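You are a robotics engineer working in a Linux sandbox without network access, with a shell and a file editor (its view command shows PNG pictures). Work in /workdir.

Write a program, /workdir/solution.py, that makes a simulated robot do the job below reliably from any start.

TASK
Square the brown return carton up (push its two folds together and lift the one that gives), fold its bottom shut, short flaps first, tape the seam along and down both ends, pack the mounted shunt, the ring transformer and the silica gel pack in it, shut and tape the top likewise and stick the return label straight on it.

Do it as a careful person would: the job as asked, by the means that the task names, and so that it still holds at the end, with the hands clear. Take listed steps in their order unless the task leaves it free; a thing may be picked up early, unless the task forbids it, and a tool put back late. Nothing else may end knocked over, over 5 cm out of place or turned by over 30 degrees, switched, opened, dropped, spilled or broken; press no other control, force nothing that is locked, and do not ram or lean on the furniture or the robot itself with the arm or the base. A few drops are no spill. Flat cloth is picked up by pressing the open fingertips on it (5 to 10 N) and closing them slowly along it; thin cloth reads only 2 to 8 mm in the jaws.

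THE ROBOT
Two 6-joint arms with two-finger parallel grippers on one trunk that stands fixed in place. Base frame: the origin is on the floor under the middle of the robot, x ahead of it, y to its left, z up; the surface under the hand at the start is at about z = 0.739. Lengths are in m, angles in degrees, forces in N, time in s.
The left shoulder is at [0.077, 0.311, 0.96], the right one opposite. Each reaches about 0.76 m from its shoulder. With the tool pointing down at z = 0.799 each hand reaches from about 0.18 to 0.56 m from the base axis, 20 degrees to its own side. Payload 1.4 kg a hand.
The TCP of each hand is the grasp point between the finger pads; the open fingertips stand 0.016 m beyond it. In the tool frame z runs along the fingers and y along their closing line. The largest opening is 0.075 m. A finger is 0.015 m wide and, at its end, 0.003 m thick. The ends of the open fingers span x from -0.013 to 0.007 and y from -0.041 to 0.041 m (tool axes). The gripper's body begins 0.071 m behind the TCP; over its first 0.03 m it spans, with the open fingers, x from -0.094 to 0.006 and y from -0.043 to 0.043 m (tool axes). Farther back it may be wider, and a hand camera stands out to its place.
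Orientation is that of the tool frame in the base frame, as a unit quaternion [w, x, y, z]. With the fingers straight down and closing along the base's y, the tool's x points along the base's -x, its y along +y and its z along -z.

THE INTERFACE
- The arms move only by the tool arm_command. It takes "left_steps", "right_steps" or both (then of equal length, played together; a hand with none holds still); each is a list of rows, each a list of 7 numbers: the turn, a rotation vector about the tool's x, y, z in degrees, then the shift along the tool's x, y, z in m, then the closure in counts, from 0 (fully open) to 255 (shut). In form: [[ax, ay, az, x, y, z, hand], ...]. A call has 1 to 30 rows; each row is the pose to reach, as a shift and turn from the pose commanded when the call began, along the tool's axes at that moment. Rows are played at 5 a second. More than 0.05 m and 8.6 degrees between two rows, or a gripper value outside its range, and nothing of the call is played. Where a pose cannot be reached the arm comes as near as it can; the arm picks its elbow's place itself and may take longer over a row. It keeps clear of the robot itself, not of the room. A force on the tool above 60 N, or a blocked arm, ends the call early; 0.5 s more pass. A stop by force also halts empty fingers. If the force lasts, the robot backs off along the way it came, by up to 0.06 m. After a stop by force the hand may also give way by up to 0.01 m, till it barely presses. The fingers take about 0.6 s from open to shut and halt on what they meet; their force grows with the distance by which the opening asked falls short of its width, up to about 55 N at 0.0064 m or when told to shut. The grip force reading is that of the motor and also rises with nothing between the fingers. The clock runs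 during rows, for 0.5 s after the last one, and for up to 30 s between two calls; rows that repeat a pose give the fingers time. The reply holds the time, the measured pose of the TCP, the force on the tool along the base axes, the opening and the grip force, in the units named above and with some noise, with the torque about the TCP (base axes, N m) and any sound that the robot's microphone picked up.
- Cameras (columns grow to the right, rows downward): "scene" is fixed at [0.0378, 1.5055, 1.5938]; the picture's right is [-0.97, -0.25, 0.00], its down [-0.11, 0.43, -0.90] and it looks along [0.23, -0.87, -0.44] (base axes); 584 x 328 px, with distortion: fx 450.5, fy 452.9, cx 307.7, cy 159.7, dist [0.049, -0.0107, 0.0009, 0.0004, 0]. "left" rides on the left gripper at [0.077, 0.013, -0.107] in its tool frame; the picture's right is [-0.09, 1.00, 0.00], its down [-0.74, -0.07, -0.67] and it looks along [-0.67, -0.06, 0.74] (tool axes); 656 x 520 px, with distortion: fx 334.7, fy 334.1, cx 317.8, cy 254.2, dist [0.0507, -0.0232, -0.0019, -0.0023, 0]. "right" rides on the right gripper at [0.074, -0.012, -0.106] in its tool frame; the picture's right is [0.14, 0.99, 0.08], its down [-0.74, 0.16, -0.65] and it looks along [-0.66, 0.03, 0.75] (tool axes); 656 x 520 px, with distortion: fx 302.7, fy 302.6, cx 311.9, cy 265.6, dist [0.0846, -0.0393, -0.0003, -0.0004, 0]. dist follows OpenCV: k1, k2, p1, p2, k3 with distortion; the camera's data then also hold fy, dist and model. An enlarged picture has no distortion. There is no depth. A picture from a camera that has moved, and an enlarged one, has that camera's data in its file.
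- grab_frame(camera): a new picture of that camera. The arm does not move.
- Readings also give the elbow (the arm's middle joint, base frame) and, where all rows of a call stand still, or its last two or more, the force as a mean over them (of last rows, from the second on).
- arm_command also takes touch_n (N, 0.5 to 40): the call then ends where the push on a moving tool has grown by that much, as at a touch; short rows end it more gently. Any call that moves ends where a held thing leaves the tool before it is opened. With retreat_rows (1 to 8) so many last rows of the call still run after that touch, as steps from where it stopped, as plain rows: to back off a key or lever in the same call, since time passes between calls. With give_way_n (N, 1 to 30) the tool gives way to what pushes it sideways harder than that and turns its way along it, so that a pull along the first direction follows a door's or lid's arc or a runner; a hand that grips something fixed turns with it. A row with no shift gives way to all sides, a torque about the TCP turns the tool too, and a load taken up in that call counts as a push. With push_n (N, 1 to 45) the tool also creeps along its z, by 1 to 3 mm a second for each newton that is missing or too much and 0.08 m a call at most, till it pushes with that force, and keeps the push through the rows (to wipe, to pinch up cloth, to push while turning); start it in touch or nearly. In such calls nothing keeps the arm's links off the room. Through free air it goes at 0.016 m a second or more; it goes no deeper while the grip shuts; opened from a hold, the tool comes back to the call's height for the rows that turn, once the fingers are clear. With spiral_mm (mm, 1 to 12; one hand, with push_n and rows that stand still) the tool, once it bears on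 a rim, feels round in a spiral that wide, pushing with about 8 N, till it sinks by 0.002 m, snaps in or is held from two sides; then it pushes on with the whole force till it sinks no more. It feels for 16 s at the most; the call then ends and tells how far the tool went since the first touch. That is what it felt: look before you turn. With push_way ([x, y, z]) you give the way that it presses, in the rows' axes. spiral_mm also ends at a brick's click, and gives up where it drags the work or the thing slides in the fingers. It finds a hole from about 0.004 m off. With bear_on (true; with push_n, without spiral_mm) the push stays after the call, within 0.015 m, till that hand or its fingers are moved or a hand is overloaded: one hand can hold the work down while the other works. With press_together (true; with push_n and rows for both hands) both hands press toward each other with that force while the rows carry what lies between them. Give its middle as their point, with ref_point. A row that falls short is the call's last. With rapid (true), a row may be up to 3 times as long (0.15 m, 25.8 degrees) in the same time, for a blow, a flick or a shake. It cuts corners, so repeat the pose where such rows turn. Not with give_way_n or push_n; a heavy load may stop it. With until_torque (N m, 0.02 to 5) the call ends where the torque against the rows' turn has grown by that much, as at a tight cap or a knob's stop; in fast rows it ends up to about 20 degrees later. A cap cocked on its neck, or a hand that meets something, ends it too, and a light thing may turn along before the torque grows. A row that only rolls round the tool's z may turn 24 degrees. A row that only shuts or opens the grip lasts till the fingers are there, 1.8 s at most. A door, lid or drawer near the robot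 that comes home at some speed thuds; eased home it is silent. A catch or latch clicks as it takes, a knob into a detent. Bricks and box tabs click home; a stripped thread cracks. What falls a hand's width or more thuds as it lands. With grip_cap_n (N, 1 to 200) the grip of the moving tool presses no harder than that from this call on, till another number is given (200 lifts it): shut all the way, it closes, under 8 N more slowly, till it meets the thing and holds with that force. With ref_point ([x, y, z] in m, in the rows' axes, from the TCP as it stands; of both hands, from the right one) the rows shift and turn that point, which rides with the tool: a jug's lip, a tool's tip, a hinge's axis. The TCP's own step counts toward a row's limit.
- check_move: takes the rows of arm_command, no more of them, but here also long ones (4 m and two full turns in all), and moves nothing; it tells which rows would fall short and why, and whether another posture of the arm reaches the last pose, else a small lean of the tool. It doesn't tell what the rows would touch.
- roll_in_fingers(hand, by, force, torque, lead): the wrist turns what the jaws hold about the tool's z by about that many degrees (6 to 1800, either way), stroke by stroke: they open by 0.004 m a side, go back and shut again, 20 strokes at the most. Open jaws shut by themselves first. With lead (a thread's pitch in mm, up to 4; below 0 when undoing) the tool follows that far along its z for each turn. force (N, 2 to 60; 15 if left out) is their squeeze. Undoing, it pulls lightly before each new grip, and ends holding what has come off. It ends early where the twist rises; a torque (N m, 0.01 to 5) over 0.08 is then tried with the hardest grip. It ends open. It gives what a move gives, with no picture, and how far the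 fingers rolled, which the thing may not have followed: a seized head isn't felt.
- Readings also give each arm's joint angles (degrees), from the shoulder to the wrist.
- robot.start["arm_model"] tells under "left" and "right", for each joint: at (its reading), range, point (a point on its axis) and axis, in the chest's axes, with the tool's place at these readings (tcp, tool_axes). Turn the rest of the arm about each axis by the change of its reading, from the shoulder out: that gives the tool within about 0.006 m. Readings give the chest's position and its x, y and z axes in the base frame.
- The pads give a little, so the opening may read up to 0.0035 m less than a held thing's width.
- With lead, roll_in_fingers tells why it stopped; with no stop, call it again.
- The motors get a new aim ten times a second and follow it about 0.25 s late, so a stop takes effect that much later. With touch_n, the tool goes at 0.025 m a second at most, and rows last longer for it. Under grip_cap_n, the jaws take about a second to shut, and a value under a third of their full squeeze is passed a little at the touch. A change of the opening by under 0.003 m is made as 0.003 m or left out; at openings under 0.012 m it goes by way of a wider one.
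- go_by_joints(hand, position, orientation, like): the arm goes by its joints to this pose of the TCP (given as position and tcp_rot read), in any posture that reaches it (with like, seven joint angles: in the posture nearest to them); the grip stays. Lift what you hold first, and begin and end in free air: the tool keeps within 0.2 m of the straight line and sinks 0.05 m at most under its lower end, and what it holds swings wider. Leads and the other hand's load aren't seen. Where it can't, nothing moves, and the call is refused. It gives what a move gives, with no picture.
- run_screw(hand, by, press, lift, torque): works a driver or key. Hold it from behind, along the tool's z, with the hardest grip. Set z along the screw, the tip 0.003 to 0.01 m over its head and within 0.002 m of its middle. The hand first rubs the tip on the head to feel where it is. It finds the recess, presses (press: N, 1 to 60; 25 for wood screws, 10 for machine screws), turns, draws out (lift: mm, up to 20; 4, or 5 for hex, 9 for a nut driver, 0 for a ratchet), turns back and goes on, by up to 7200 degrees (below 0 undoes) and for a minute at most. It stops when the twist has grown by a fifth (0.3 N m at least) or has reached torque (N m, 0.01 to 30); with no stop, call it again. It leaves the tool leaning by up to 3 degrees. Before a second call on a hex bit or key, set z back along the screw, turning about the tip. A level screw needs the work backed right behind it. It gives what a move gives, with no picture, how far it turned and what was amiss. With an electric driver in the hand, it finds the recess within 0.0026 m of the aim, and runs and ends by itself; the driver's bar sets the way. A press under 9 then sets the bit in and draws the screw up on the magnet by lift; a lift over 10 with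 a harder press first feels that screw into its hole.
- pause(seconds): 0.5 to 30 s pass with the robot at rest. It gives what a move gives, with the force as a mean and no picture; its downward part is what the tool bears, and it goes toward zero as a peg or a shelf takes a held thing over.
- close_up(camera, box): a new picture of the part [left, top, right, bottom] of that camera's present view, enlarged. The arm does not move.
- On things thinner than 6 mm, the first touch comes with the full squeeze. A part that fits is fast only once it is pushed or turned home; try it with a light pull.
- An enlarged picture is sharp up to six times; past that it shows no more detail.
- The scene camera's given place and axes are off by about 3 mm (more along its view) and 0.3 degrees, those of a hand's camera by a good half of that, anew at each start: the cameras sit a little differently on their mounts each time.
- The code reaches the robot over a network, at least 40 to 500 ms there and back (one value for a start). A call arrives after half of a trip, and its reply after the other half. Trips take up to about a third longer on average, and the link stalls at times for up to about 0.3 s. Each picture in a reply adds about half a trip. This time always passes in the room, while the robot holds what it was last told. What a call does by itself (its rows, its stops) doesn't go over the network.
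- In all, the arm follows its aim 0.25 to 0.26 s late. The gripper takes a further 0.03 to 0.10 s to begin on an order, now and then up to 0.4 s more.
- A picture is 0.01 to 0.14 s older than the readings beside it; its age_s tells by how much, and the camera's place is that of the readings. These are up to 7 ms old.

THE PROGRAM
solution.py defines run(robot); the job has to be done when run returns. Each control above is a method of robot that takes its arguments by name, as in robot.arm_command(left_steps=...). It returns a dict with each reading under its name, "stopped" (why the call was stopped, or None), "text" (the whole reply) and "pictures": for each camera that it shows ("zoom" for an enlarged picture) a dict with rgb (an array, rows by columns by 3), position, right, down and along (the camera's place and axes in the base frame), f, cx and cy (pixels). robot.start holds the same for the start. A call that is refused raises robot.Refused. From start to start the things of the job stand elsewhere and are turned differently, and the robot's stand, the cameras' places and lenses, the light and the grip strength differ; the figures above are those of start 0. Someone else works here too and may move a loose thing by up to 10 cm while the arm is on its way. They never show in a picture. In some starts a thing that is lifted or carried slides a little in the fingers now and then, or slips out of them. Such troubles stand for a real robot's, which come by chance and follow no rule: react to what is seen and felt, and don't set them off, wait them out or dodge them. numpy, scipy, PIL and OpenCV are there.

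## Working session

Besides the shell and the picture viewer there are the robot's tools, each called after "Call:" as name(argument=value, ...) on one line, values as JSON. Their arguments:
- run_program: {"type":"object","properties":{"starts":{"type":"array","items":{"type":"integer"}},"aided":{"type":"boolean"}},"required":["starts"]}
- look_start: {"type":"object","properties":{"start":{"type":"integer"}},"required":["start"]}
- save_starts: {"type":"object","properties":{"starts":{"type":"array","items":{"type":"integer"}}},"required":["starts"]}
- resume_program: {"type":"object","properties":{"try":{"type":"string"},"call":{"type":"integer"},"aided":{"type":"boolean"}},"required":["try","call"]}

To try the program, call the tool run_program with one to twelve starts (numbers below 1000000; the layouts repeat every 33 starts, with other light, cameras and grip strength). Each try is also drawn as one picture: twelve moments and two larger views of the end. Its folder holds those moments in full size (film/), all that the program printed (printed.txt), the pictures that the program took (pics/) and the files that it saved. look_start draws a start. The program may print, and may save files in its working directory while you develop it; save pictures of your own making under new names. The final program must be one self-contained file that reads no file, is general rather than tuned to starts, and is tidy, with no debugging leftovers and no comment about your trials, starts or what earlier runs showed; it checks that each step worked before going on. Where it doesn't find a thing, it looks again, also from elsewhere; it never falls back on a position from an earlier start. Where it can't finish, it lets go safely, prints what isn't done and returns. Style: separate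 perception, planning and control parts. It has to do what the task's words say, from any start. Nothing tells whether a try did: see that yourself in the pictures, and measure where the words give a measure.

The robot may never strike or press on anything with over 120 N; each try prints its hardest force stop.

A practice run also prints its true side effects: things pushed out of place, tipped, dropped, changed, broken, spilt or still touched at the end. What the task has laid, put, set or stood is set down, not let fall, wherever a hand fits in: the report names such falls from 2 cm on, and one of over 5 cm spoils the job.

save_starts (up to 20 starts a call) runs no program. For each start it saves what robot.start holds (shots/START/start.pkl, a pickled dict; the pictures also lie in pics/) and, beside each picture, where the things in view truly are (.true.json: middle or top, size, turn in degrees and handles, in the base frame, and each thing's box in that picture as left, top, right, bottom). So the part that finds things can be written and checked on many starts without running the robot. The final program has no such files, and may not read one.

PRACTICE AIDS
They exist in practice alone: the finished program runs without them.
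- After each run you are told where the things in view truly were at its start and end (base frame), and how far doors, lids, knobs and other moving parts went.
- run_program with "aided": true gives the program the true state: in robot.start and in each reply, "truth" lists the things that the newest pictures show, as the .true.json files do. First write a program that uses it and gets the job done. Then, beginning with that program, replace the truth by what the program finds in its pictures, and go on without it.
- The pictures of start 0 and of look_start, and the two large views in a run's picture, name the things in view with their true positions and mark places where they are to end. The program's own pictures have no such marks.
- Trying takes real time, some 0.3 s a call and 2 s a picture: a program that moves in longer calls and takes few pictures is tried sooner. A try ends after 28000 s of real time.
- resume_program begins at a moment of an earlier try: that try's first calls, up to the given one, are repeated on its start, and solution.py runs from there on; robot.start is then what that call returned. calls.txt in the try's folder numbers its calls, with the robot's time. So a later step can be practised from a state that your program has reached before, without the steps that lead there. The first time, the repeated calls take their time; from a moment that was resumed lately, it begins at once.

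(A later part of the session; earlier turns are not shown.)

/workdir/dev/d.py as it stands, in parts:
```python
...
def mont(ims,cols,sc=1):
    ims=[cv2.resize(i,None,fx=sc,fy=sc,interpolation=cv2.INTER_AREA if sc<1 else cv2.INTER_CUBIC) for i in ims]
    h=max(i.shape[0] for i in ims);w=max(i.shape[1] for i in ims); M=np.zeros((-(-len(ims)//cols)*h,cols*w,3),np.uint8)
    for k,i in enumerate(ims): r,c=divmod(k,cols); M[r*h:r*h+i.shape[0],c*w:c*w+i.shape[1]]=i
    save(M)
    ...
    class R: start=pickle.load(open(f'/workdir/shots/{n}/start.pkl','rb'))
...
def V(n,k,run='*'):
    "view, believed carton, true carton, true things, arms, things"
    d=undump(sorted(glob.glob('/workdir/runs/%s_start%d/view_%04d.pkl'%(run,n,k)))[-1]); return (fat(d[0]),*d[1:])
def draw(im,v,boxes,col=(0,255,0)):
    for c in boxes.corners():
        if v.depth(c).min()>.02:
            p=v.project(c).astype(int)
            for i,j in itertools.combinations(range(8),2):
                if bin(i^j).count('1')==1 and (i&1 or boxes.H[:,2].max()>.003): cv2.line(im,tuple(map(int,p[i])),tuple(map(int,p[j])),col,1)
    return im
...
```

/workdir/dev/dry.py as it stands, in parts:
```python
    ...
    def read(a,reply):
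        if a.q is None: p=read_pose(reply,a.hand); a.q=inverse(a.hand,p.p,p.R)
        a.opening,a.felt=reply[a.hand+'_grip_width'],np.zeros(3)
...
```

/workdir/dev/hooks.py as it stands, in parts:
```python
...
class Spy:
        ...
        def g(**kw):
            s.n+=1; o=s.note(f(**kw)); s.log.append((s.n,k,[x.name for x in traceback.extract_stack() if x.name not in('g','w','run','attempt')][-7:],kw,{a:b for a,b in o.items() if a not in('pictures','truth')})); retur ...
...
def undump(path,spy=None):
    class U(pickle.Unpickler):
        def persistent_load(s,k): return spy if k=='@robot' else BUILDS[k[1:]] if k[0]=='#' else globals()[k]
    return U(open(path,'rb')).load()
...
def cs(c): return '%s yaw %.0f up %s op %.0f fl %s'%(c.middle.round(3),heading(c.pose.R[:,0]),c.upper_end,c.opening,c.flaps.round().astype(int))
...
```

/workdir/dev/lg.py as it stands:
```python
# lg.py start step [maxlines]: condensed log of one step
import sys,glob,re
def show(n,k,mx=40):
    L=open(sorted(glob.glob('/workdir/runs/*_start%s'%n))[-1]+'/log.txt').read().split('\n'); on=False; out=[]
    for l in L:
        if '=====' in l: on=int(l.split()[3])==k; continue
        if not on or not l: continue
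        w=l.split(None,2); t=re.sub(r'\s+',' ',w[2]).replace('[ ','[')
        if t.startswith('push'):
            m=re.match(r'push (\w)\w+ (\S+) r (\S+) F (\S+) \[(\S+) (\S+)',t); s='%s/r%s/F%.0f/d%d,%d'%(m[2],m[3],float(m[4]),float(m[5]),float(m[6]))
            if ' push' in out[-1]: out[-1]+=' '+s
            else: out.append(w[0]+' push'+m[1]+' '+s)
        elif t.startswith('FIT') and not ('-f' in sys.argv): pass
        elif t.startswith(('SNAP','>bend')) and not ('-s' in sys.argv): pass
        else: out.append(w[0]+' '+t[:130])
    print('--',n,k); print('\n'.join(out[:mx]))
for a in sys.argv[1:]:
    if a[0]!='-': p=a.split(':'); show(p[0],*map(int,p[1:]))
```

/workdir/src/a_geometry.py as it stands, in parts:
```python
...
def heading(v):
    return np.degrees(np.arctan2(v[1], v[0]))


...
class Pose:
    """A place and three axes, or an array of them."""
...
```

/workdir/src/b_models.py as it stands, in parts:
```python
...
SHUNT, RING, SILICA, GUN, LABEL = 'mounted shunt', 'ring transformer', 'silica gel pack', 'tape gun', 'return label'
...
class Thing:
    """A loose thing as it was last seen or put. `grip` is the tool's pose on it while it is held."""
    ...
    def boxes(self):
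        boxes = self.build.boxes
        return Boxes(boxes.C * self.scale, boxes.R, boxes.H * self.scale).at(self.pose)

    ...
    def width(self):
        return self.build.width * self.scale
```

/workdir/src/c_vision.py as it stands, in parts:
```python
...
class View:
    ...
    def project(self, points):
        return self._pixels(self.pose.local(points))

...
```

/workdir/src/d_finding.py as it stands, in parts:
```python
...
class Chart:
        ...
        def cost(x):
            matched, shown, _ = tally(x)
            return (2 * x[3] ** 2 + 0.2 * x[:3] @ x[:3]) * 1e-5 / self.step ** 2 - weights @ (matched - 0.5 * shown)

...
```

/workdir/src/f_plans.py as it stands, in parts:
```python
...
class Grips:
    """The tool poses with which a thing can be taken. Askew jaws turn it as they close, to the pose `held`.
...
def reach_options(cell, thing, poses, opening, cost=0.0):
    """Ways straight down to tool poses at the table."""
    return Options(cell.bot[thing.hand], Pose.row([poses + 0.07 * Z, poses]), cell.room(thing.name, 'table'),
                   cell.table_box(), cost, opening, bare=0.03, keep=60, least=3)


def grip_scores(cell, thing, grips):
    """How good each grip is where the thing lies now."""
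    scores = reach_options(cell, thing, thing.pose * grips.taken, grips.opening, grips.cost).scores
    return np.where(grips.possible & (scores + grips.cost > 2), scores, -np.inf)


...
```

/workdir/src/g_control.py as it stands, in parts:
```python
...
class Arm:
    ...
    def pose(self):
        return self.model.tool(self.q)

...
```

```bash
cd /workdir && cat src/i_handling.py src/k_job.py src/e_planning.py; cat dev/e1.py dev/b.sh
```

```text
# ======================================================================== control: handling loose things


def load(arm, thing):
    """Note that a hand holds a thing."""
    balls, grip = thing.balls(), thing.grip
    middle = grip.local(balls[:, :3].mean(0))
    arm.carry(np.column_stack([grip.local(balls[:, :3]), balls[:, 3]]), thing.build.weight, middle,
              grip.local(ROLLER) if thing.name == GUN else middle)


def holds(cell, thing):
    """Tell by the fingers' opening whether a thing is in the hand. If not, it is taken to lie below."""
    arm = cell.bot[thing.hand]
    if 0.7 * thing.width() < arm.opening < thing.width() + 0.012:
        return True
    if thing.grip is not None:
        pose = arm.pose * thing.grip.inverse()
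        thing.pose = Pose([*pose.p[:2], thing.home.p[2]], rot(Z, heading(pose.R[:, 0])))
    thing.grip, thing.lost = None, True
    arm.carry()
    return False


def check_hold(cell, thing):
    if not holds(cell, thing):
        raise Failure('the %s is not in the hand' % thing.name)


def pick(cell, thing, grips, k):
    """Take a thing from the table. Tells whether it still lay where it was expected."""
    bot, hand = cell.bot, thing.hand
    bot.grip(hand, closure(grips.opening))
    cell.travel(hand, thing.pose * grips.taken[k] + 0.07 * Z)
    if not cell.glance(thing):
        cell.see(thing)
        return False
    pose = thing.pose * grips.taken[k]
    bot.go(hand, pose + 0.04 * Z, pose, pace=0.01)
    bot.settle(hand)
    bot.grip(hand, SHUT, thing.build.squeeze)
    check_hold(cell, thing)
    thing.grip = grips.held[k]
    load(bot[hand], thing)
    bot.go(hand, pose + 0.07 * Z, pace=0.01)
    check_hold(cell, thing)
    return True


def set_down(cell, thing, pose, way_out, gap):
    """Lower what a hand holds till it rests, open by a gap and draw back."""
    bot, hand = cell.bot, thing.hand
    check_hold(cell, thing)
    bot.go(hand, pose + 0.003 * Z, pace=0.008)
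    bot[hand].carry()
    bot.go(hand, pose)
    bot.grip(hand, closure(bot[hand].opening + gap))
    thing.pose, thing.grip = pose * thing.grip.inverse(), None
    bot.go(hand, *way_out)


def put(cell, thing, place):
    pose = place * thing.grip
    cell.travel(thing.hand, pose + 0.06 * Z)
    set_down(cell, thing, pose, [pose + 0.07 * Z], 0.025)


def slide(cell, hand, way, force):
    cell.bot.grip(hand, SHUT)
    cell.travel(hand, way[0])
    cell.bot.go(hand, way[1], Step(way[1], force=-force * Z), way[2], Step(way[2], force=0 * Z), way[3], pace=0.008)
    return way[2].p - way[1].p


def pull(cell, thing, force=3.0):
    thing.pose = thing.pose + slide(cell, thing.hand, plan_pull(cell, thing, force), force)
    cell.see(thing)


def make_ready(cell, thing, grips, wanted, zone=Boxes()):
    """Bring a thing to lie outside a zone and so that one of the wanted grips can take it. Gives that grip."""
    for _ in range(6):
        now = grip_scores(cell, thing, grips)
        if np.isfinite((now + wanted).max()) and not in_zone(thing, zone):
            return (now + wanted).argmax()
        if np.isfinite(now.max()):
            k, place = plan_parking(cell, thing, grips, now, wanted, zone)
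            if pick(cell, thing, grips, k):
                put(cell, thing, place)
        else:
            pull(cell, thing)
    raise Failure('the %s cannot be brought within reach' % thing.name)


def fetch(cell, thing, grips, wanted):
    """Take a thing with one of the wanted grips, and give that."""
    for _ in range(3):
        k = make_ready(cell, thing, grips, wanted)
        if pick(cell, thing, grips, k):
            return k
    raise Failure('the %s does not stay in its place' % thing.name)


def clear_zone(cell, zone):
    """Move the goods and the gun out of a zone."""
    for thing in sorted(cell.things.values(), key=lambda t: norm(t.pose.p - arm_base(t.hand))):
        if thing.name != LABEL and in_zone(thing, zone):
            grips = Grips(thing)
            make_ready(cell, thing, grips, upright_scores(grips), zone)


def let_go(cell):
    """Stop pressing, draw both hands back and put down what they hold."""
    bot = cell.bot
    bot.pause(1.0)
    held = [thing for thing in cell.things.values() if thing.grip is not None and holds(cell, thing)]
    busy = [arm for arm in bot.arms.values() if not arm.idle]
    for arm in busy:
        arm.bearing, arm.aim = False, np.clip(arm.q, JOINT_LOW + 1, JOINT_HIGH - 1)
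    if busy:
        bot.move({arm.hand: [Step(arm.goal, force=0 * Z)] for arm in busy})
    for arm in busy:
        if all(thing.hand != arm.hand for thing in held):
            arm.carry()
            bot.grip(arm.hand, min(arm.grip, closure(arm.opening + 0.025)))
        bot.go(arm.hand, plan_retreat(cell, arm.hand))
        arm.idle = True
    for thing in held:
        put(cell, thing, plan_putting(cell, thing))
        bot[thing.hand].idle = True


def look_anew(cell):
    if cell.things:
        cell.see_carton()
    for thing in cell.things.values():
        if thing.lost:
            cell.see(thing)


# ======================================================================== the job


def pack(cell, name):
    bot, thing, hand = cell.bot, cell.things[name], BUILDS[name].hand
    set_up(cell, TOP, PACKING)
    grips = Grips(thing)
    scores, poses = plan_packing(cell, thing, grips)
    pose = poses[fetch(cell, thing, grips, np.where(scores > scores.max() - 1.2, 2 * scores, -np.inf))]
    way = plan_descent(cell, hand, pose, thing.width() + 0.01)
    cell.travel(hand, way[0])
    cell.check_carton(hand)
    check_hold(cell, thing)
    bot.go(hand, *way[1:-1], pace=0.01)
    set_down(cell, thing, pose, way[-2::-1], 0.01)
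    cell.packed[name] = cell.things.pop(name).boxes().at(cell.carton.pose.inverse())
    cell.see_carton()


def stick_label(cell):
    bot, label, hand = cell.bot, cell.things[LABEL], BUILDS[LABEL].hand
    bot[hand].carry()
    cell.see(label)
    plan = LabelPlan(cell, label)
    at = label.pose * plan.pinch
    bot.grip(hand, closure(0.03))
    cell.travel(hand, at * Pose(-0.04 * Z))
    bot.go(hand, at, pace=0.008)
    bot.settle(hand)
    bot.grip(hand, SHUT)
    bot.go(hand, at + 0.1 * Z, pace=0.006)
    cell.rest(OTHER[hand])
    way = plan.laying()
    bot[hand].carry(plan.balls())
    cell.travel(hand, way[0])
    bot[hand].carry()
    bot.settle(hand)
    bot.go(hand, *way[1:], pace=0.006)
    bot.go(hand, *[Step(plan.parting(*stage), grip=closure(stage[3])) for stage in plan.PARTING], pace=0.006, hold=3)
    bot.go(hand, bot[hand].goal + 0.06 * Z, pace=0.006)
    cell.see_carton()
    press_label(cell, plan.place)


def press_label(cell, place, force=4.0):
    for arm in cell.bot.arms.values():
        arm.carry(point=TIP)
    hand, dabs = plan_dabs(cell, place, force)
    approach(cell, hand, dabs[0], 0)
    for dab in dabs[1:-1]:
        cell.bot.go(hand, dab + 0.012 * Z, dab, Step(dab, force=-force * Z), Step(dab, force=0 * Z), dab + 0.012 * Z, pace=0.008)
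    cell.bot.go(hand, dabs[-1])
    cell.see_carton()


def put_gun_back(cell, force=6.0):
    """Lay the gun where it was found, after sliding the carton out of the way if need be."""
    gun, carton = cell.things[GUN], cell.carton
    if norm(gun.pose.p - gun.home.p) > 0.02 or gun.pose.angle_to(gun.home) > 15:
        lack = 0.1 - carton.panels.distance(gun.home(gun.balls()[:, :3])).min()
        if lack > 0.02:
            way = plan_slide(cell, 'left', 'carton', seam_of(carton).p + 0.003 * Z, np.outer([lack + 0.02], Y), [0], force)
            cell.expect(carton.moved(Pose(slide(cell, 'left', way, force))))
        grips = Grips(gun)
        wanted, places = plan_return(cell, gun, grips)
        put(cell, gun, places[fetch(cell, gun, grips, wanted)])
    cell.rest(*HANDS)


STEPS = (('find the things', Workcell.survey),
         ('square the carton up', square_up),
         ('fold the short bottom flaps', fold_short_flaps, BOTTOM),
         ('fold the long bottom flaps', fold_long_flaps, BOTTOM),
         ('tape the bottom', tape_seam),
         ('turn the carton over', set_up, TOP, PACKING),
         *(('pack the ' + name, pack, name) for name in GOODS),
         ('fold the short top flaps', fold_short_flaps, TOP),
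         ('fold the long top flaps', fold_long_flaps, TOP),
         ('tape the top', tape_seam),
         ('stick the label on', stick_label),
         ('put the tape gun back', put_gun_back))


def attempt(cell, name, step, *arguments):
    """Do one step. After a failure let go, look anew and try again. Tells whether it was done."""
    for k in range(4):
        try:
            if k:
                let_go(cell)
                look_anew(cell)
            step(cell, *arguments)
            return True
        except (Failure, cell.bot.robot.Refused) as failure:
            print('Trouble while trying to %s: %s.' % (name, failure))
    return False


def run(robot):
    cell = Workcell(robot)
    for k, step in enumerate(STEPS):
        if not attempt(cell, *step):
            attempt(cell, 'let go', let_go)
            print('Not done: %s.' % ', '.join(name for name, *_ in STEPS[k:]))
            return
    print('The carton is packed, taped and labelled.')
# ======================================================================== planning: clearance and ways

ROBOT_BODY = Boxes.between([-.1, -.5, .825], [.155, .5, .895]) + Boxes.between([-.2, -.07, 0], [.03, .07, 1.8])


class Space:
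    """What one arm, with what it holds, has to keep clear of."""

    def __init__(self, model, tool_balls, obstacles, other_balls):
        self.model, self.tool_balls = model, tool_balls
        self.obstacles, self.other_balls = obstacles + ROBOT_BODY, other_balls

    def clearance(self, q):
        centres, radii = arm_balls(self.model, np.atleast_2d(q), self.tool_balls)
        gap = (self.obstacles.distance(centres) - radii).min(1)
        if self.other_balls is not None:
            others, other_radii = self.other_balls
            square = (centres ** 2).sum(2)[..., None] + (others ** 2).sum(1) - 2 * centres @ others.T
            gap = np.minimum(gap, (np.sqrt(np.maximum(square, 0)) - radii[:, None] - other_radii).min((1, 2)) - 0.01)
        return gap

    def find_way(self, start, goal, margin=0.025):
        """Joint angles along a free way: straight if that is free, else by two growing trees."""
        ends = np.array([start, goal])
        end_gaps = np.minimum(self.clearance(ends) - 0.003, margin)

        def free(a, b):
            q = np.linspace(a, b, int(np.abs(b - a).max() / 2.5) + 2)
            from_ends = np.abs(q[:, None] - ends).max(2)
            return np.all(self.clearance(q) >= np.minimum((end_gaps + 0.0012 * np.maximum(from_ends - 2, 0)).min(1), margin))

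        if free(start, goal):
            return [start, goal]
        rng = np.random.default_rng(0)
        low = np.maximum(ends.min(0) - [30, 50, 50, 50, 40, 40], JOINT_LOW + [3, 3, 15, 3, 12, 3])
        high = np.minimum(ends.max(0) + [30, 20, 30, 50, 40, 40], JOINT_HIGH - [3, 3, 12, 3, 12, 3])
        trees = [[[start]], [[goal]]]
        for k in range(700):
            grown, other = trees[k % 2], trees[1 - k % 2]
            target = rng.uniform(low, high)
            branch = min(grown, key=lambda b: norm(b[-1] - target))
            node = branch[-1] + (target - branch[-1]) * min(1, rng.uniform(10, 60) / norm(target - branch[-1]))
            if not free(branch[-1], node):
                continue
            grown.append(branch + [node])
            meeting = min(other, key=lambda b: norm(b[-1] - node))
            if free(node, meeting[-1]):
                way = grown[-1] + meeting[::-1]
                return shorten(way if k % 2 == 0 else way[::-1], free, rng)
        if margin > 0.01:
            return self.find_way(start, goal, margin - 0.008)
        raise Failure('no free way for the %s arm' % self.model.hand)


def shorten(way, free, rng):
    for _ in range(30):
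        if len(way) < 3:
            break
        i, j = sorted(rng.choice(len(way) - 1, 2, replace=False))
        a, b = (way[k] + rng.choice([rng.uniform(), end]) * (way[k + 1] - way[k]) for k, end in ((i, 0), (j, 1)))
        if free(a, b):
            way = way[:i + 1] + [a, b] + way[j + 1:]
            way = [q for k, q in enumerate(way) if k == 0 or norm(q - way[k - 1]) > 1e-6]
    return way


def ball_gaps(a, b):
    """Least distance between two sets of balls, for any leading indices."""
    square = (a[0] ** 2).sum(-1)[..., None] + (b[0] ** 2).sum(-1)[..., None, :] - 2 * a[0] @ np.swapaxes(b[0], -1, -2)
    return (np.sqrt(np.maximum(square, 0)) - a[1][:, None] - b[1]).min((-1, -2))


def merit(value, enough):
    """Up to 1 for a margin that is large enough, and far below 0 for one that is used up."""
    return np.minimum(value / enough, 1) + 3 * np.minimum(value / enough - 0.2, 0)


class Options:
    """The best of many ways (n x m poses) that one hand could take.

    The whole arm keeps clear of `room`. All of it but the last `bare` metres of the fingers keeps clear of `work`,
    which is given once or for each of the m stages. `forces` are those that the tool is to exert at the stages.
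    `index`, `score` and `ways` list the best ones; `scores` rates all, with minus infinity for those that won't do."""

    def __init__(self, arm, ways, room, work=Boxes(), cost=0.0, opening=0.0, forces=np.zeros(3), bare=0.035, keep=50, least=0):
        q = arm.model.joints(ways)
        asked = q + arm.twist(q, np.asarray(forces), arm.point) + arm.twist(q, arm.weight * Z, arm.middle)
        jump = np.abs(np.diff(q, axis=1, prepend=q[:, :1])).max(2)
        margin = np.min([joint_margin(q), joint_margin(asked), 75 - jump], (0, 2))
        score = merit(margin, 15) - cost
        best = np.argsort(-score)[:max(1, min(15 * keep, (margin > 0).sum()))]
        tool = np.vstack([gripper_balls(opening), arm.load_balls])
        centres, radii = arm_balls(arm.model, q[best], tool)
        counted = np.ones(len(radii), bool)
        counted[:len(tool)] = tool[:, 2] < TIP[2] - bare
        counted[len(tool) - len(arm.load_balls):len(tool)] = bare == 0
        stages = [work] * q.shape[1] if isinstance(work, Boxes) else work
        work_gap = np.min([(w.distance(centres[:, k, counted]) - radii[counted]).min(1) for k, w in enumerate(stages)], 0)
        room_gap = ((room + ROBOT_BODY).distance(centres) - radii).min((1, 2))
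        score = score[best] + 2 * merit(room_gap, 0.025) + 2 * merit(work_gap, 0.012)
        self.scores = np.full(len(q), -np.inf)
        self.scores[best] = np.where((margin[best] > least) & (np.minimum(room_gap, work_gap) > -0.002), score, -np.inf)
        kept = np.argsort(-score)[:keep]
        self.index, self.score, self.ways = best[kept], score[kept], ways[best[kept]]
        self.margins = np.column_stack([margin[self.index], 1e3 * room_gap[kept], 1e3 * work_gap[kept]])
        self.true = centres[kept], radii
        self.told = arm_balls(arm.model.as_read(), asked[self.index], gripper_balls(opening))

    @classmethod
    def staying(cls, arm, forces=np.zeros((1, 3))):
        return cls(arm, Pose.row([arm.goal] * len(forces))[None], Boxes(), opening=arm.opening, forces=arm.force + forces)

    def beside(self, other, enough):
        """The best pair of ways for both hands: its score and its rank among the options of each hand."""
        gaps = np.array([np.minimum(ball_gaps((self.true[0][k], self.true[1]), other.true),
                                    ball_gaps((self.told[0][k], self.told[1]), other.told) - 0.01).min(1)
                         for k in range(len(self.index))])
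        score = self.score[:, None] + other.score + 2 * merit(gaps, enough)
        i, j = np.unravel_index(score.argmax(), score.shape)
        self.gap = gaps[i, j]
        return score[i, j], i, j



SNAP={'open_walls','hold_shut','up_the_wall','down_the_wall','cut','set_down','pick','bend','tip_over'}
def extra(cell):
    def held(tag):
        def f(r,n,*a,**k):
            for t in cell.things.values():
                if t.grip is not None: snap('held_'+tag+'_'+t.name.split()[0],cam=t.hand)
        return f
    spy_on(globals(),'pick',held('pick')); spy_on(globals(),'hold_shut',held('hold')); spy_on(Taping,'cut',held('cut')); spy_on(globals(),'load',held('load'))
#!/bin/bash
cd /workdir; dev/build.sh dev/hooks.py dev/e1.py >/dev/null && [ -n "$1" ] && OMP_NUM_THREADS=1 OPENBLAS_NUM_THREADS=1 python3 dev/dry.py "$@"; true
```

```bash
cd /workdir && sed -n 95,260p src/b_models.py; cat dev/hooks.py
```

```text
        return self.mount * Pose(self.x[12:15], turn_matrix(self.x[15:18]))

    def joints(self, poses):
        """Readings at which the tool truly has these poses."""
        read = self._base().inverse() * (poses if isinstance(poses, Pose) else Pose.row(poses))
        q = inverse(self.hand, read.p, read.R)
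        return q - self._errors(q)


FINGER_HULL = np.array([[.006, 0, .016], [-.009, 0, .016], [.006, .003, .016], [-.009, .003, .016], [.006, .012, -.02],
                        [-.04, .012, -.02], [-.055, 0, -.035], [.006, .026, -.052], [-.098, .026, -.054],
                        [-.098, 0, -.054], [.006, 0, -.07], [.006, .026, -.07], [-.098, 0, -.07], [-.098, .026, -.07]])
FINGER_BALLS = np.array([[.002, .0015, .013, .003], [-.005, .0015, .013, .003], [.001, .003, .002, .005],
                         [-.015, .003, .002, .005], [-.001, .005, -.014, .007], [-.018, .005, -.014, .007],
                         [-.031, .004, -.016, .006], [-.004, .009, -.035, .011], [-.025, .009, -.035, .011],
                         [-.046, .007, -.037, .009], [-.007, .013, -.058, .014], [-.033, .013, -.058, .014],
                         [-.058, .013, -.058, .014], [-.084, .011, -.062, .013]])
BODY_BALLS = np.array([[x, y, -.079, .014] for x in (-.007, -.032, -.057, -.082) for y in (-.032, 0, .032)]
                      + [[-.044, 0, -z, .033] for z in (.11, .14, .17)]
                      + [[0, 0, -.135, .011], [.025, 0, -.13, .011], [.05, 0, -.125, .013], [.085, 0, -.12, .026]])


def gripper_hulls(opening):
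    """Convex parts of the gripper in the tool frame."""
    fingers = [(FINGER_HULL + Y * opening / 2) * [1, s, 1] for s in (-1, 1)]
    return fingers + [corners([-.098, -.05, -.09], [.008, .05, -.062]), corners([-.08, -.04, -.19], [-.01, .04, -.085])]


def gripper_balls(opening):
    """Balls (x, y, z, radius) that fill the gripper, in the tool frame."""
    fingers = [(FINGER_BALLS + [0, opening / 2, 0, 0]) * [1, s, 1, 1] for s in (-1, 1)]
    return np.vstack(fingers + [BODY_BALLS])


def arm_balls(model, q, tool_balls):
    """Centres and radii of balls that fill the tool and the arm, for joint angles (..., 6)."""
    p, R, points, axes = model.chain(q)
    shoulder, elbow, wrist, centre = (points[..., k, :] for k in (1, 2, 3, 4))
    up = SIDE[model.hand] * axes[..., 4, :]
    links = [centre + 0.048 * up, centre, wrist, (wrist + centre) / 2 + 0.03 * up, elbow, (shoulder + elbow) / 2]
    forearm = unit(FOREARM[0] * (wrist - elbow) + FOREARM[2] * np.cross(axes[..., 2, :], wrist - elbow))
    links += [wrist - length * forearm for length in (0.055, 0.11, 0.16, 0.21)]
    radii = [.04, .037, .042, .035, .05, .045, .042, .042, .042, .042]
    centres = np.concatenate([p[..., None, :] + tool_balls[:, :3] @ np.swapaxes(R, -1, -2), np.stack(links, -2)], -2)
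    return centres, np.concatenate([tool_balls[:, 3], radii])


LENGTH, WIDTH, FLAP, CARD = 0.22, 0.15, 0.076, 0.004
HALF_HEIGHT = (0.0556, 0.0517)
FLAP_INSET = (0.002, 0.004)


def carton_panels(opening, flaps=np.zeros(8)):
    """The carton's panels about the middle of its front wall, with y toward the top.

    Walls 0-3 (front, right, back, left), their bottom flaps 4-7 and their top flaps 8-11."""
    parts, hinge = [None] * 12, np.array([-LENGTH / 2, 0, CARD / 2])
    for k, (angle, length) in enumerate(((0, LENGTH), (opening, WIDTH), (180, LENGTH), (180 + opening, WIDTH))):
        R, half = rot(Y, -float(angle)), HALF_HEIGHT[k % 2]
        centre = hinge + R @ [length / 2, 0, -CARD / 2]
        hinge = hinge + length * R[:, 0]
        parts[k] = centre, R, [length / 2, half, CARD / 2]
        for end, s in enumerate((-1, 1)):
            F = R @ rot(X, s * float(flaps[4 * end + k]))
            parts[4 + 4 * end + k] = (centre + s * half * Y + s * FLAP / 2 * F[:, 1], F,
                                      [length / 2 - FLAP_INSET[k % 2], FLAP / 2, CARD / 2])
    return Boxes(*zip(*parts))


BOTTOM, TOP = 0, 1


class Carton:
    """The pose of the carton's front wall, how far its walls are opened, and the angles of its flaps."""

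    def __init__(self, pose, opening=2.0, flaps=np.zeros(8)):
        self.pose, self.opening, self.flaps = pose, opening, np.array(flaps, float)
        self.panels = carton_panels(opening, flaps).at(pose)
        self.middle = self.panels.C[:4].mean(0)
        self.upper_end = None if abs(pose.R[2, 1]) < 0.7 else int(pose.R[2, 1] > 0)

    def moved(self, motion):
        return Carton(motion * self.pose, self.opening, self.flaps)

    def slide(self, place, turn):
        """The level motion that turns the carton and brings its middle over a place."""
        return Pose().turned(rot(Z, turn), self.middle) + (place - self.middle) * [1, 1, 0]

    def resting(self, table):
        return self.moved(Pose((table - self.panels.corners()[..., 2].min()) * Z))

    def folded(self, sides, angle):
        """The same with these flaps of the upper end at another angle."""
        flaps = self.flaps.copy()
        flaps[4 * self.upper_end + np.array(sides)] = angle
        return Carton(self.pose, self.opening, flaps)

    def upper_flaps(self):
        return self.flaps[4 * self.upper_end:][:4]

    def standing_sides(self):
        return [side for side in (0, 2) if self.upper_flaps()[side] < 25]

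    def outward(self, side):
        return -self.panels.R[side, :, 2]

    def side(self, way, among=range(4)):
        return max(among, key=lambda k: self.outward(k) @ way)

    def lid(self, yaw):
        """The middle of the upper end, with x along the seam as near as possible to a heading."""
        x = self.pose.R[:, 0] * np.sign(cosd(heading(self.pose.R[:, 0]) - yaw))
        return Pose(self.middle + HALF_HEIGHT[0] * Z, frame(Z, x=x))


SHUNT, RING, SILICA, GUN, LABEL = 'mounted shunt', 'ring transformer', 'silica gel pack', 'tape gun', 'return label'
GOODS = (SHUNT, RING, SILICA)
ROLLER = np.array([.1415, -.0505, 0])


def ring_of_balls(x, y, z, radius, ball):
    return [[x + radius * cosd(a), y + radius * sind(a), z, ball] for a in range(0, 360, 60)]


class Build:
    """A kind of loose thing: its boxes and balls, its weight, and where, how wide and how hard it is gripped."""

    def __init__(self, hand, boxes, balls=(), weight=0.0, spot=np.zeros(3), width=0.0, squeeze=200, turns=(0,), shifts=(0,)):
        self.hand, self.boxes, self.balls = hand, sum((Boxes.between(*b) for b in boxes), Boxes()), np.reshape(balls, (-1, 4))
        self.weight, self.spot, self.width, self.squeeze = weight, np.array(spot), width, squeeze
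        self.turns, self.shifts = turns, shifts


BUILDS = {
    SHUNT: Build('left', [([-.0625, -.018, 0], [.0625, .018, .031])], [[x, 0, .016, .019] for x in np.linspace(-.048, .048, 5)],
                 2.0, [0, 0, .006], .036, 40),
    RING: Build('left', [([-.028, -.028, 0], [.028, .028, .037]), ([-.019, .024, 0], [.019, .044, .037])],
                ring_of_balls(0, 0, .018, .01, .02) + [[0, .028, .018, .02]], 1.5, [0, 0, .008], .056, 30, (-40, -20, 0, 20, 40)),
    SILICA: Build('left', [([-.0425, -.026, 0], [.0425, .026, .028])],
                  [[x, y, .014, .016] for x in (-.028, 0, .028) for y in (-.012, .012)], 0.5, [0, 0, .008], .052, 6,
                  shifts=(0, -.02, .02)),
    GUN: Build('right', [([-.154, -.029, -.022], [-.02, -.006, .022]), ([-.02, -.046, -.029], [.088, .062, .029]),
                         ([.088, -.063, -.029], [.154, -.02, .027])],
               [[x, -.0175, 0, .024] for x in (-.135, -.1, -.065, -.03)] + ring_of_balls(.034, .008, 0, .028, .031)
               + [[.105, -.04, 0, .027], [.135, -.045, 0, .027]], 4.2, [-.05, -.0175, -.0115], .022),
    LABEL: Build('right', [([-.06, -.04, -.075], [.06, .085, 0]), ([-.038, -.057, -.004], [.038, -.04, 0])])}


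class Thing:
    """A loose thing as it was last seen or put. `grip` is the tool's pose on it while it is held."""

    def __init__(self, name, pose, scale=1.0):
        self.name, self.build, self.hand = name, BUILDS[name], BUILDS[name].hand
        self.pose, self.home, self.scale, self.grip, self.lost = pose, pose, scale, None, False

    def boxes(self):
        boxes = self.build.boxes
        return Boxes(boxes.C * self.scale, boxes.R, boxes.H * self.scale).at(self.pose)

    def balls(self):
        return self.build.balls * self.scale

    def width(self):
        return self.build.width * self.scale




# ---- dev hooks
import pickle, io, os, time, traceback, sys
np.set_printoptions(precision=3,suppress=True,linewidth=190)
DRY=__name__=='sol'; CELL=[None]; RESUME={}; STOP_AFTER=99; SNAP=set(); TRIES=None; KEEP=[]
def log(*a):
    spy=CELL[0].bot.robot
    with open('log.txt','a') as f: print('%d t%.0f'%(spy.n,spy.time),*a,file=f)
class Spy:
    def __init__(s,robot):
        s.r=robot; s.start=robot.start; s.Refused=robot.Refused; s.truth={}; s.fresh={}; s.n=0; s.log=[]; s.time=0; s.said={}; s.note(robot.start)
        s.scene=robot.start.get('pictures',{}).get('scene')
    def note(s,o):
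        if o.get('truth') is not None and o.get('pictures'):
            s.fresh={t['name'].replace('brown return carton ',''):dict(t,n=s.n) for t in o['truth']}; s.truth.update(s.fresh)
        s.time=o.get('time',s.time)
        if not s.n: return o
        for k in o:
            if k not in('text','pictures','truth','stopped') and not k.startswith(('left_','right_','chest','time','arm_model','taken')) and 'allow a turn' not in k and 'of its own' not in k and 'stopped in row' not in k and 'stops so far' not in k: log('NOTE',k[:100],str(o[k])[:120])
        if o.get('stopped'): log('STOP',o['stopped'][:150])
        return o
    def __getattr__(s,k):
        f=getattr(s.r,k)
        def g(**kw):
            s.n+=1; o=s.note(f(**kw)); s.log.append((s.n,k,[x.name for x in traceback.extract_stack() if x.name not in('g','w','run','attempt')][-7:],kw,{a:b for a,b in o.items() if a not in('pictures','truth')})); return o
        return g
class _P(pickle.Pickler):
    def persistent_id(s,o):
        if isinstance(o,Spy): return '@robot'
        if isinstance(o,Build): return '#'+[k for k,b in BUILDS.items() if b is o][0]
        if isinstance(o,type) and globals().get(o.__name__) is o and o.__module__==Spy.__module__: return o.__name__
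def dump(o,name):
    with open(name,'wb') as f: _P(f).dump(o)
def undump(path,spy=None):
    class U(pickle.Unpickler):
        def persistent_load(s,k): return spy if k=='@robot' else BUILDS[k[1:]] if k[0]=='#' else globals()[k]
    return U(open(path,'rb')).load()
def checkpoint(cell,k):
    spy=cell.bot.robot; cell.bot.pause(0.5); dump((cell,k,spy.truth,spy.n,spy.scene),'%d.ckpt'%k)
    with open('ckpts.txt','a') as f: print(k,spy.n,spy.time,*cell.bot['left'].q,*cell.bot['right'].q,file=f)
PANEL_NAMES=['brown return carton','right wall','back wall','left wall']+[w+' '+e+' flap' for e in('bottom','top') for w in('front','right','back','left')]
TRUE_NAME={GUN:'red tape gun'}
def true_carton(cell,since=0):
    spy=cell.bot.robot; F={k:t for k,t in spy.truth.items() if t['n']>=since}
    ks=[i for i,k in enumerate(PANEL_NAMES) if k in F]
    if len(ks)<3: return None
    op=[F[k]['now'] if k!='back wall' else 180-F[k]['now'] for k in PANEL_NAMES[1:4] if k in F]; op=op[0] if op else spy.truth['left wall']['now']
    fl=np.array([spy.truth.get(k,{}).get('now',0.) for k in PANEL_NAMES[4:]]); A=carton_panels(op,fl).C[ks]; B=np.array([F[PANEL_NAMES[i]]['centre'] for i in ks])
    R=Rotation.align_vectors(B-B.mean(0),A-A.mean(0))[0].as_matrix()
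    return Carton(getattr(cell,'gauge',Pose())*Pose(B.mean(0)-R@A.mean(0),R),op,fl)
def true_thing(cell,name,since=0):
    T=cell.bot.robot.truth.get(TRUE_NAME.get(name,name))
    if not T or T['n']<since: return None
    P=getattr(cell,'gauge',Pose())*Pose(T['centre'],rot(Z,T['yaw']))
    return P*Pose(-.008*Y) if name==RING else P
def cs(c): return '%s yaw %.0f up %s op %.0f fl %s'%(c.middle.round(3),heading(c.pose.R[:,0]),c.upper_end,c.opening,c.flaps.round().astype(int))
def cerr(c,t): return 'no truth' if t is None else 'ERR %s r %s op %.1f fl %s'%(((c.middle-t.middle)*1e3).round().astype(int),turn_vector(c.pose.R@t.pose.R.T).round(1),c.opening-t.opening,(c.flaps-t.flaps).round().astype(int))
def terr(cell,name,pose,since):
    t=true_thing(cell,name,since); return 'no truth' if t is None else 'ERR %s %.1f'%(((pose.p-t.p)*1e3).round()[:2],wrap(heading(pose.R[:,0])-heading(t.R[:,0]),180 if name in(SHUNT,SILICA) else 360))
def slim(v): return dict(camera=v.camera,jpg=cv2.imencode('.png',v.rgb)[1],f=v.f,c=v.c,dist=v.dist,pose=v.pose,free=cv2.imencode('.png',v.free)[1],grey=v.grey,tint=v.tint,joints=v.joints)
def fat(d):
    v=View(d['camera'],dict(rgb=cv2.imdecode(d['jpg'],1),f=d['f'][0],fy=d['f'][1],cx=d['c'][0],cy=d['c'][1],dist=d['dist']),d['pose'],d['joints']); v.free=cv2.imdecode(d['free'],0); v.balance(d['grey'],d['tint']); return v
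def snap(tag,at=None,r=.25,cam='scene'):
    cell=CELL[0]; spy=cell.bot.robot
    if DRY: return
    if cam=='scene':
        c=spy.scene; v=View('scene',c,camera_pose(c)); p=cell.carton.middle+.03*Z if at is None else at; H,W=c['rgb'].shape[:2]
        u,w=v.project(p); k=min(W/2-1,(H/2-1)/.7,c['f']/v.depth(p)*r); u=np.clip(u,k,W-1-k); w=np.clip(w,k*.7,H-1-k*.7)
        o=spy.close_up(camera='scene',box=[int(a) for a in(u-k,w-k*.7,u+k,w+k*.7)])['pictures']['zoom']
    else: o=spy.grab_frame(camera=cam)['pictures'][cam]
    cv2.imwrite('snap_%04d_%s.jpg'%(spy.n,tag),o['rgb'][...,::-1]); t=true_carton(cell,spy.n); log('SNAP',tag,cs(t) if t else '')
def spy_on(owner,name,after=None,before=None):
    f=owner[name] if isinstance(owner,dict) else getattr(owner,name)
    def w(*a,**k):
        n=CELL[0].bot.robot.n+1
        if before: before(*a,**k)
        try: r=f(*a,**k)
        except Failure as e: log('FAIL',name,e); raise
        if after: after(r,n,*a,**k)
        if name in SNAP: snap(name)
        return r
    if isinstance(owner,dict): owner[name]=w
    else: setattr(owner,name,w)
def install():
    G=globals()
    def looked(v,n,bot,cam,box=None):
        v.n=n
        if not DRY: dump((slim(v),CELL[0].carton,true_carton(CELL[0],n),{k:true_thing(CELL[0],k,n) for k in BUILDS},{h:(bot[h].pose,bot[h].opening) for h in HANDS},CELL[0].things),'view_%04d.pkl'%n)
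    spy_on(Control,'look',looked)
    def gauge(r,n,cell,*a):
        cell.gauge=Pose(); t=true_carton(cell)
        if t: cell.gauge=cell.carton.pose*t.pose.inverse()
        log('CAL',len(cell.bot.calibration.sightings),cell.bot.calibration.solve(cell.carton.pose)[1].round(1),cerr(cell.carton,t))
    if not DRY: spy_on(Workcell,'calibrate',gauge)
    spy_on(Workcell,'lay_out',lambda r,n,c,d,h,l:log('DESK',d.p,heading(d.R[:,0]),h,'leaflet',l.p))
    spy_on(G,'find_flat_carton',lambda r,n,*a:log('FLAT',r and cerr(Carton(r),true_carton(CELL[0]))))
    spy_on(G,'fit_carton',lambda r,n,views,*a,**k:log('FIT',[v.n for v in views],'%.2f/%d'%(r[1].share,r[1].count),cerr(r[0],true_carton(CELL[0],views[0].n))))
    spy_on(Workcell,'see_carton',lambda r,n,c,*a,**k:log('CARTON',cs(c.carton)))
    def sighted(tag,name,s,views): log(tag,name,[v.n for v in views[-2:]],s and '%s %.0f m %.2f v %.2f s %.2f %s'%(s.pose.p[:2],heading(s.pose.R[:,0]),s.match,s.visible,s.scale,terr(CELL[0],name,s.pose,0)))
    spy_on(G,'find_thing',lambda r,n,name,views,*a:name==FLAT or sighted('FIND',name,r,views))
    spy_on(G,'confirm_thing',lambda r,n,t,v:sighted('GLANCE',t.name,r,[v]))
    spy_on(G,'taped_share',lambda r,n,*a:log('TAPED',r))
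    spy_on(Control,'grip',lambda r,n,b,h,v,*a:v==SHUT and r>.001 and log('GRIP',h,r))
    spy_on(G,'best_of',lambda r,n,p,what:log('PLAN',what,r[0].margins[0].round(),[x for x in r[1:] if isinstance(x,str)]))
    spy_on(G,'best_pair',lambda r,n,o,*a:log('PAIR',traceback.extract_stack()[-3].name,*[o[h].margins[r[h]].round() for h in HANDS],'gap %.0f'%(1e3*o['right'].gap)))
    spy_on(G,'plan_parking',lambda r,n,c,t,*a:log('PARK',t.name,r[1].p[:2],round(heading(r[1].R[:,0]))))
    def descent(r,n,c,h,pose,w):
        f=carton_floor(c); t=[t for t in c.things.values() if t.grip is not None][0]; P=pose*t.grip.inverse(); b=t.balls(); ce,ra=arm_balls(c.bot[h].model,c.bot[h].model.joints(r),gripper_balls(w))
        log('PACK',f.local(P.p)*1e3,'z',pose.R[:,2]@f.R,'tilt %.0f beside %.0f'%(np.degrees(np.arccos(min(1,P.R[2,2]))),1e3*min(1,(c.contents().distance(P(b[:,:3]))-b[:,3]).min())),'gaps',(1e3*(carton_walls(c).distance(ce)-ra).min(1)).round(),'m %.0f'%joint_margin(c.bot[h].model.joints(r)).min())
    spy_on(G,'plan_descent',descent)
    spy_on(G,'plan_flat_place',lambda r,n,c:log('FLATPLACE',c.carton.pose.p[:2],round(heading(c.carton.pose.R[:,0])),r.pose.p[:2],round(heading(r.pose.R[:,0]))))
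    if not DRY: spy_on(Push,'read',lambda r,n,p,arm,d:log(' push',arm.hand,'%.0f r %.0f F %.1f'%(r[0],r[1]*1e3,norm(arm.force)),np.round(np.multiply(d,1e3))))
    def rolled(r,n,t,*a,**k): arm=t.bot['right']; log(' roll',a[:3],(t.seam.local(arm.pose(arm.point))*1e3).round(),(arm.exerted()@t.seam.R).round(1))
    if not DRY: spy_on(Taping,'roll',rolled)
    for name in 'pick put pull drag_flat open_walls carry_by_flap tip_over bend hold_shut steady set_down let_go press_label pinch approach'.split():
        spy_on(G,name,before=None if name in('pinch','approach') else lambda *a,name=name,**k:log('>'+name,*[x.name if isinstance(x,Thing) else x for x in a if isinstance(x,(str,Thing))]))
    for name in('up_the_wall','along_the_seam','down_the_wall','cut'): spy_on(Taping,name)
def run(robot):
    spy=Spy(robot); first=0; t0=time.time(); cell=None
    if robot.start['time']>1:
        q=np.concatenate([inverse(h,read_pose(robot.start,h).p,read_pose(robot.start,h).R) for h in HANDS]); import glob
        c=[(norm(np.array(l.split()[3:],float)-q)+abs(float(l.split()[2])-robot.start['time'])/50,f[:-9]+l.split()[0]+'.ckpt') for f in sorted(glob.glob('/workdir/runs/*/ckpts.txt')) for l in open(f)]
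        cell,first,truth,spy.n,spy.scene=undump(min(c)[1],spy); spy.truth={**truth,**spy.truth}; cell.bot._take(robot.start); print('RESUME',min(c))
    CELL[0]=cell=cell or Workcell(spy); install(); extra(cell)
    try:
        for k in range(first,min(len(STEPS),STOP_AFTER+1)):
            log('=====',k,STEPS[k][0])
            if not attempt(cell,*STEPS[k]): print('FAILED',k,STEPS[k][0]); attempt(cell,'let go',let_go); break
            checkpoint(cell,k+1)
        else: print('DONE')
    except Exception as e:
        print('ERROR',repr(e),[(f.name,f.lineno) for f in traceback.extract_tb(e.__traceback__) if f.name!='w'][1:9])
    print('real %.0f cpu %.0f'%(time.time()-t0,time.process_time())); pickle.dump(spy.log,open('log.pkl','wb'))
def extra(cell): pass
```

```bash
cd /workdir && nproc && free -g | head -2 && cat dev/d.py dev/o.py dev/ed.py | cut -c1-220 && cat runs/064_start0/ckpts.txt | cut -c1-30
```

```text
2
               total        used        free      shared  buff/cache   available
Mem:               3           0           3           0           0           3
import sys,glob,json,pickle,time
from PIL import Image
exec(''.join(open(f).read() for f in sorted(glob.glob('/workdir/src/*.py'))))
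exec(open('/workdir/dev/hooks.py').read())
def loadpic(f):
    c=json.load(open(f[:-4]+'.json')); c['rgb']=np.array(Image.open(f).convert('RGB')); return c
def save(im,f='/workdir/dev/m.png'): Image.fromarray(im).save(f)
def truth(n):
    T={}
    for f in glob.glob(f'/workdir/shots/{n}/pics/*.true.json'):
        d=json.load(open(f)); d=d.get('things',d) if isinstance(d,dict) else d
        for t in d: T[t['name'].replace('brown return carton ','')]=t
    return T
def mont(ims,cols,sc=1):
    ims=[cv2.resize(i,None,fx=sc,fy=sc,interpolation=cv2.INTER_AREA if sc<1 else cv2.INTER_CUBIC) for i in ims]
    h=max(i.shape[0] for i in ims);w=max(i.shape[1] for i in ims); M=np.zeros((-(-len(ims)//cols)*h,cols*w,3),np.uint8)
    for k,i in enumerate(ims): r,c=divmod(k,cols); M[r*h:r*h+i.shape[0],c*w:c*w+i.shape[1]]=i
    save(M)
def start_views(n):
    class R: start=pickle.load(open(f'/workdir/shots/{n}/start.pkl','rb'))
    b=Control(R); return b,{c:b.view(c,R.start['pictures'][c]) for c in('scene','left','right')}
def rd(n,run='*'): return sorted(glob.glob('/workdir/runs/%s_start%d'%(run,n)))[-1]
def V(n,k,run='*'):
    "view, believed carton, true carton, true things, arms, things"
    d=undump(sorted(glob.glob('/workdir/runs/%s_start%d/view_%04d.pkl'%(run,n,k)))[-1]); return (fat(d[0]),*d[1:])
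def draw(im,v,boxes,col=(0,255,0)):
    for c in boxes.corners():
        if v.depth(c).min()>.02:
            p=v.project(c).astype(int)
            for i,j in itertools.combinations(range(8),2):
                if bin(i^j).count('1')==1 and (i&1 or boxes.H[:,2].max()>.003): cv2.line(im,tuple(map(int,p[i])),tuple(map(int,p[j])),col,1)
    return im
def tag(im,t): im=np.ascontiguousarray(im); cv2.putText(im,str(t),(4,30),0,1,(255,255,0),2); return im
def calls(n,a,b,run='*'):
    for k,st,kw,o in [(l[0],l[2],l[3],l[4]) for l in pickle.load(open(rd(n,run)+'/log.pkl','rb')) if a<=l[0]<=b and 'left_position' in l[4]]:
        print(k,[s for s in st if s not in('_play','move','go','<lambda>')][-1],*['%s %s F%s w%.0f'%(h[0].upper() if h+'_steps' in kw else h[0],(np.array(o[h+'_position'])*1e3).round().astype(int),np.round(o[h+'_force'])
def tolds(n,run='*'):
    "call -> (told poses, reply)"
    T={}; out={}
    for k,f,st,kw,o in pickle.load(open(rd(n,run)+'/log.pkl','rb')):
        if f=='go_by_joints': w,x,y,z=kw['orientation']; T[kw['hand']]=Pose(kw['position'],Rotation.from_quat([x,y,z,w]).as_matrix())
        rows={h:Pose.row([T[h]*Pose(r[3:6],turn_matrix(r[:3])) for r in kw[h+'_steps']]) for h in T if h+'_steps' in kw}
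        T.update({h:r[-1] for h,r in rows.items()}); out[k]=(dict(T),o,rows)
    return out
# o.py start call [call...]: both grippers against the last believed carton, three orthographic views in the lid frame
exec(open('/workdir/dev/d.py').read())
def state(n,k):
    d=rd(n); cell=undump(sorted(glob.glob('/workdir/runs/*_start%d/*.ckpt'%n))[-1])[0]; L=pickle.load(open(d+'/log.pkl','rb'))
    o=[l[4] for l in L if l[0]<=k and 'left_position' in l[4]][-1]
    for h in HANDS: cell.bot[h].read(o)
    v=V(n,max(int(f[-8:-4]) for f in glob.glob(d+'/view_*') if int(f[-8:-4])<=k)); cell.carton=v[1]; cell.things=v[5]; return cell
def ortho(cell,F,sc=1100,t=''):
    ims=[]
    for a,b in((0,2),(1,2),(0,1)):
        im=np.full((400,440,3),255,np.uint8); P=lambda p:np.int32((F.local(p)[:,[a,b]]*[sc,-sc]+[220,240 if b==2 else 200]))
        for c in cell.carton.panels.corners(): cv2.polylines(im,[cv2.convexHull(P(c))],True,(150,100,30),1)
        for h,col in zip(HANDS,((0,0,255),(255,0,0))):
            for H in gripper_hulls(cell.bot[h].opening): cv2.polylines(im,[cv2.convexHull(P(cell.bot[h].pose(H)))],True,col,1)
            cv2.circle(im,tuple(map(int,P(cell.bot[h].pose([[.085,0,-.12]]))[0])),int(.015*sc),col,1)
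        cv2.putText(im,'%s %s%s'%(t,'xyz'[a],'xyz'[b]),(4,20),0,.6,(0,0,0),1); ims.append(im)
    return ims
if __name__=='__main__':
    ims=[]; n=int(sys.argv[1])
    for a in sys.argv[2:]:
        if ':' in a: n,a=a.split(':'); n=int(n)
        cell=state(n,int(a)); F=cell.carton.lid(-60); ims+=ortho(cell,F,t='%d:%s'%(n,a))
        for h in HANDS: P=cell.bot[h].pose; print(a,h,'tip',(F.local(P(TIP))*1e3).round(),'z',(P.R[:,2]@F.R).round(2),'x',(P.R[:,0]@F.R).round(2),'q',cell.bot[h].q.round())
    mont(ims,3)
import glob
def sub(f,a,b,n=1):
    f=f if '/' in f else glob.glob('/workdir/src/%s_*.py'%f)[0]
    s=open(f).read(); assert a in s,(f,a); open(f,'w').write(s.replace(a,b) if n==0 else s.replace(a,b,n))
def redef(f,name,new):
    "replace a def/class (top level or method) by name"
    import re
    f=glob.glob('/workdir/src/%s_*.py'%f)[0]; L=open(f).read().split('\n')
    i=[k for k,l in enumerate(L) if re.match(r'\s*(def|class) %s\b'%name,l)]; assert len(i)==1,(name,i); i=i[0]
    ind=len(L[i])-len(L[i].lstrip()); j=i+1
    while j<len(L) and (not L[j].strip() or len(L[j])-len(L[j].lstrip())>ind): j+=1
    if new.strip():
        while not L[j-1].strip(): j-=1
    open(f,'w').write('\n'.join(L[:i]+(new.strip('\n').split('\n') if new.strip() else [])+L[j:]))
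1 65 169.1 15.860513130343818 
2 123 326.6 12.983671209357635
3 438 926.6 26.40721202503882 
4 522 1095.1 -3.84848386247267
5 618 1284.9 11.8257312796981 
6 673 1409.2 -5.08339932214710
7 720 1501.6 21.40734325954201
```

```bash
cd /workdir && python3 dev/lg.py 0:7:40 | cut -c1-200; cat > /tmp/t.py <<'E'
exec(open('/workdir/dev/d.py').read())
cell=undump('/workdir/runs/064_start0/7.ckpt')[0]
print(cs(cell.carton), cell.desk.p, heading(cell.desk.R[:,0]))
for n,t in cell.things.items(): print(n,t.pose.p,heading(t.pose.R[:,0]),t.scale,t.home.p)
t=cell.things[RING]
for p in (t.pose.p,[.335,.314,t.pose.p[2]]):
    t.pose=Pose(p,t.pose.R); g=Grips(t); o=reach_options(cell,t,t.pose*g.taken,g.opening,g.cost)
    print(g.possible.sum(),g.opening,t.width(),np.isfinite(o.scores).sum(),np.isfinite(grip_scores(cell,t,g)).sum()); 
    for k,i in enumerate(o.index[:60]):
        if g.possible[i]: print(i,o.margins[k].round(),o.score[k].round(2),g.cost[i].round(2),end=' | ')
    print()
E
python3 /tmp/t.py | cut -c1-900
```

```text
-- 0 7
720 >pull ring transformer
720 PLAN reach the ring transformer [31. 32. inf] []
725 FIND ring transformer [725] [0.335 0.314] -14 m 0.85 v 1.00 s 0.95 ERR [-4. 4.] -0.3
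725 >pull ring transformer
725 PLAN reach the ring transformer [30. 32. inf] []
728 NOTE heard thud, thud
730 FIND ring transformer [730] None
730 FIND ring transformer [] None
732 FIND ring transformer [732] None
732 FIND ring transformer [732] None
734 FIND ring transformer [734] None
734 FIND ring transformer [732, 734] None
736 FIND ring transformer [736] None
736 FIND ring transformer [734, 736] None
738 FIND ring transformer [738] None
738 FIND ring transformer [736, 738] None
741 FIND ring transformer [741] None
741 FAIL pull the ring transformer was not found
741 >let_go
746 CARTON [0.429 0. 0.802] yaw 54 up 1 op 87 fl [87 90 86 90 2 4 0 0]
746 >pull ring transformer
746 PLAN reach the ring transformer [17. 32. inf] []
750 FIND ring transformer [750] None
750 FIND ring transformer [] None
752 FIND ring transformer [752] None
752 FIND ring transformer [752] None
754 FIND ring transformer [754] None
754 FIND ring transformer [752, 754] None
756 FIND ring transformer [756] None
756 FIND ring transformer [754, 756] None
758 FIND ring transformer [758] None
758 FIND ring transformer [756, 758] None
761 FIND ring transformer [761] None
761 FAIL pull the ring transformer was not found
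761 >let_go
766 CARTON [0.429 -0. 0.802] yaw 54 up 1 op 87 fl [87 90 86 90 2 4 0 0]
766 >pick ring transformer
769 GLANCE ring transformer [769] None
771 FIND ring transformer [771] None
771 FIND ring transformer [] None
[ 0.429 -0.     0.802] yaw 54 up 1 op 87 fl [87 90 86 90  2  4  0  1] [ 0.25  -0.139  0.739] -8.249999999991694
tape gun [ 0.475 -0.399  0.768] -98.2499999998771 1.0 [ 0.465 -0.4    0.768]
return label [ 0.486 -0.644  0.814] -76.08933184902574 1.0 [ 0.486 -0.644  0.814]
ring transformer [0.354 0.233 0.739] -12.338391253009233 0.9587928817376479 [0.552 0.133 0.739]
silica gel pack [0.437 0.332 0.739] 165.87242106721592 0.9901846115006675 [0.437 0.332 0.739]
4 0.075 0.05369240137730828 381 0

4 0.075 0.05369240137730828 394 0
```

```bash
cd /workdir && grep -n "RING" src/d_finding.py | cut -c1-250; cat > /tmp/t.py <<'E'
exec(open('/workdir/dev/d.py').read())
ims=[]
for n,k in((0,725),(0,717),(0,719)):
    try: v,c,tc,T,arms,things=V(n,k)
    except: continue
    P=T[RING] or things[RING].pose; t=Thing(RING,P,.96); im=draw(v.rgb.copy(),v,t.boxes()); u=v.project(P.p).astype(int); 
    ims.append(cv2.resize(cv2.getRectSubPix(im,(200,160),tuple(map(float,u))),None,fx=2.5,fy=2.5))
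mont(ims,3)
E
python3 /tmp/t.py; ls runs/064_start0/view_07[012]*
```

```text
28:    RING: Looks(0, .025, .05, (disc(0, 0, .0275, (0, .032)), 'red', 1),
runs/064_start0/view_0709.pkl
runs/064_start0/view_0717.pkl
runs/064_start0/view_0719.pkl
runs/064_start0/view_0725.pkl
```

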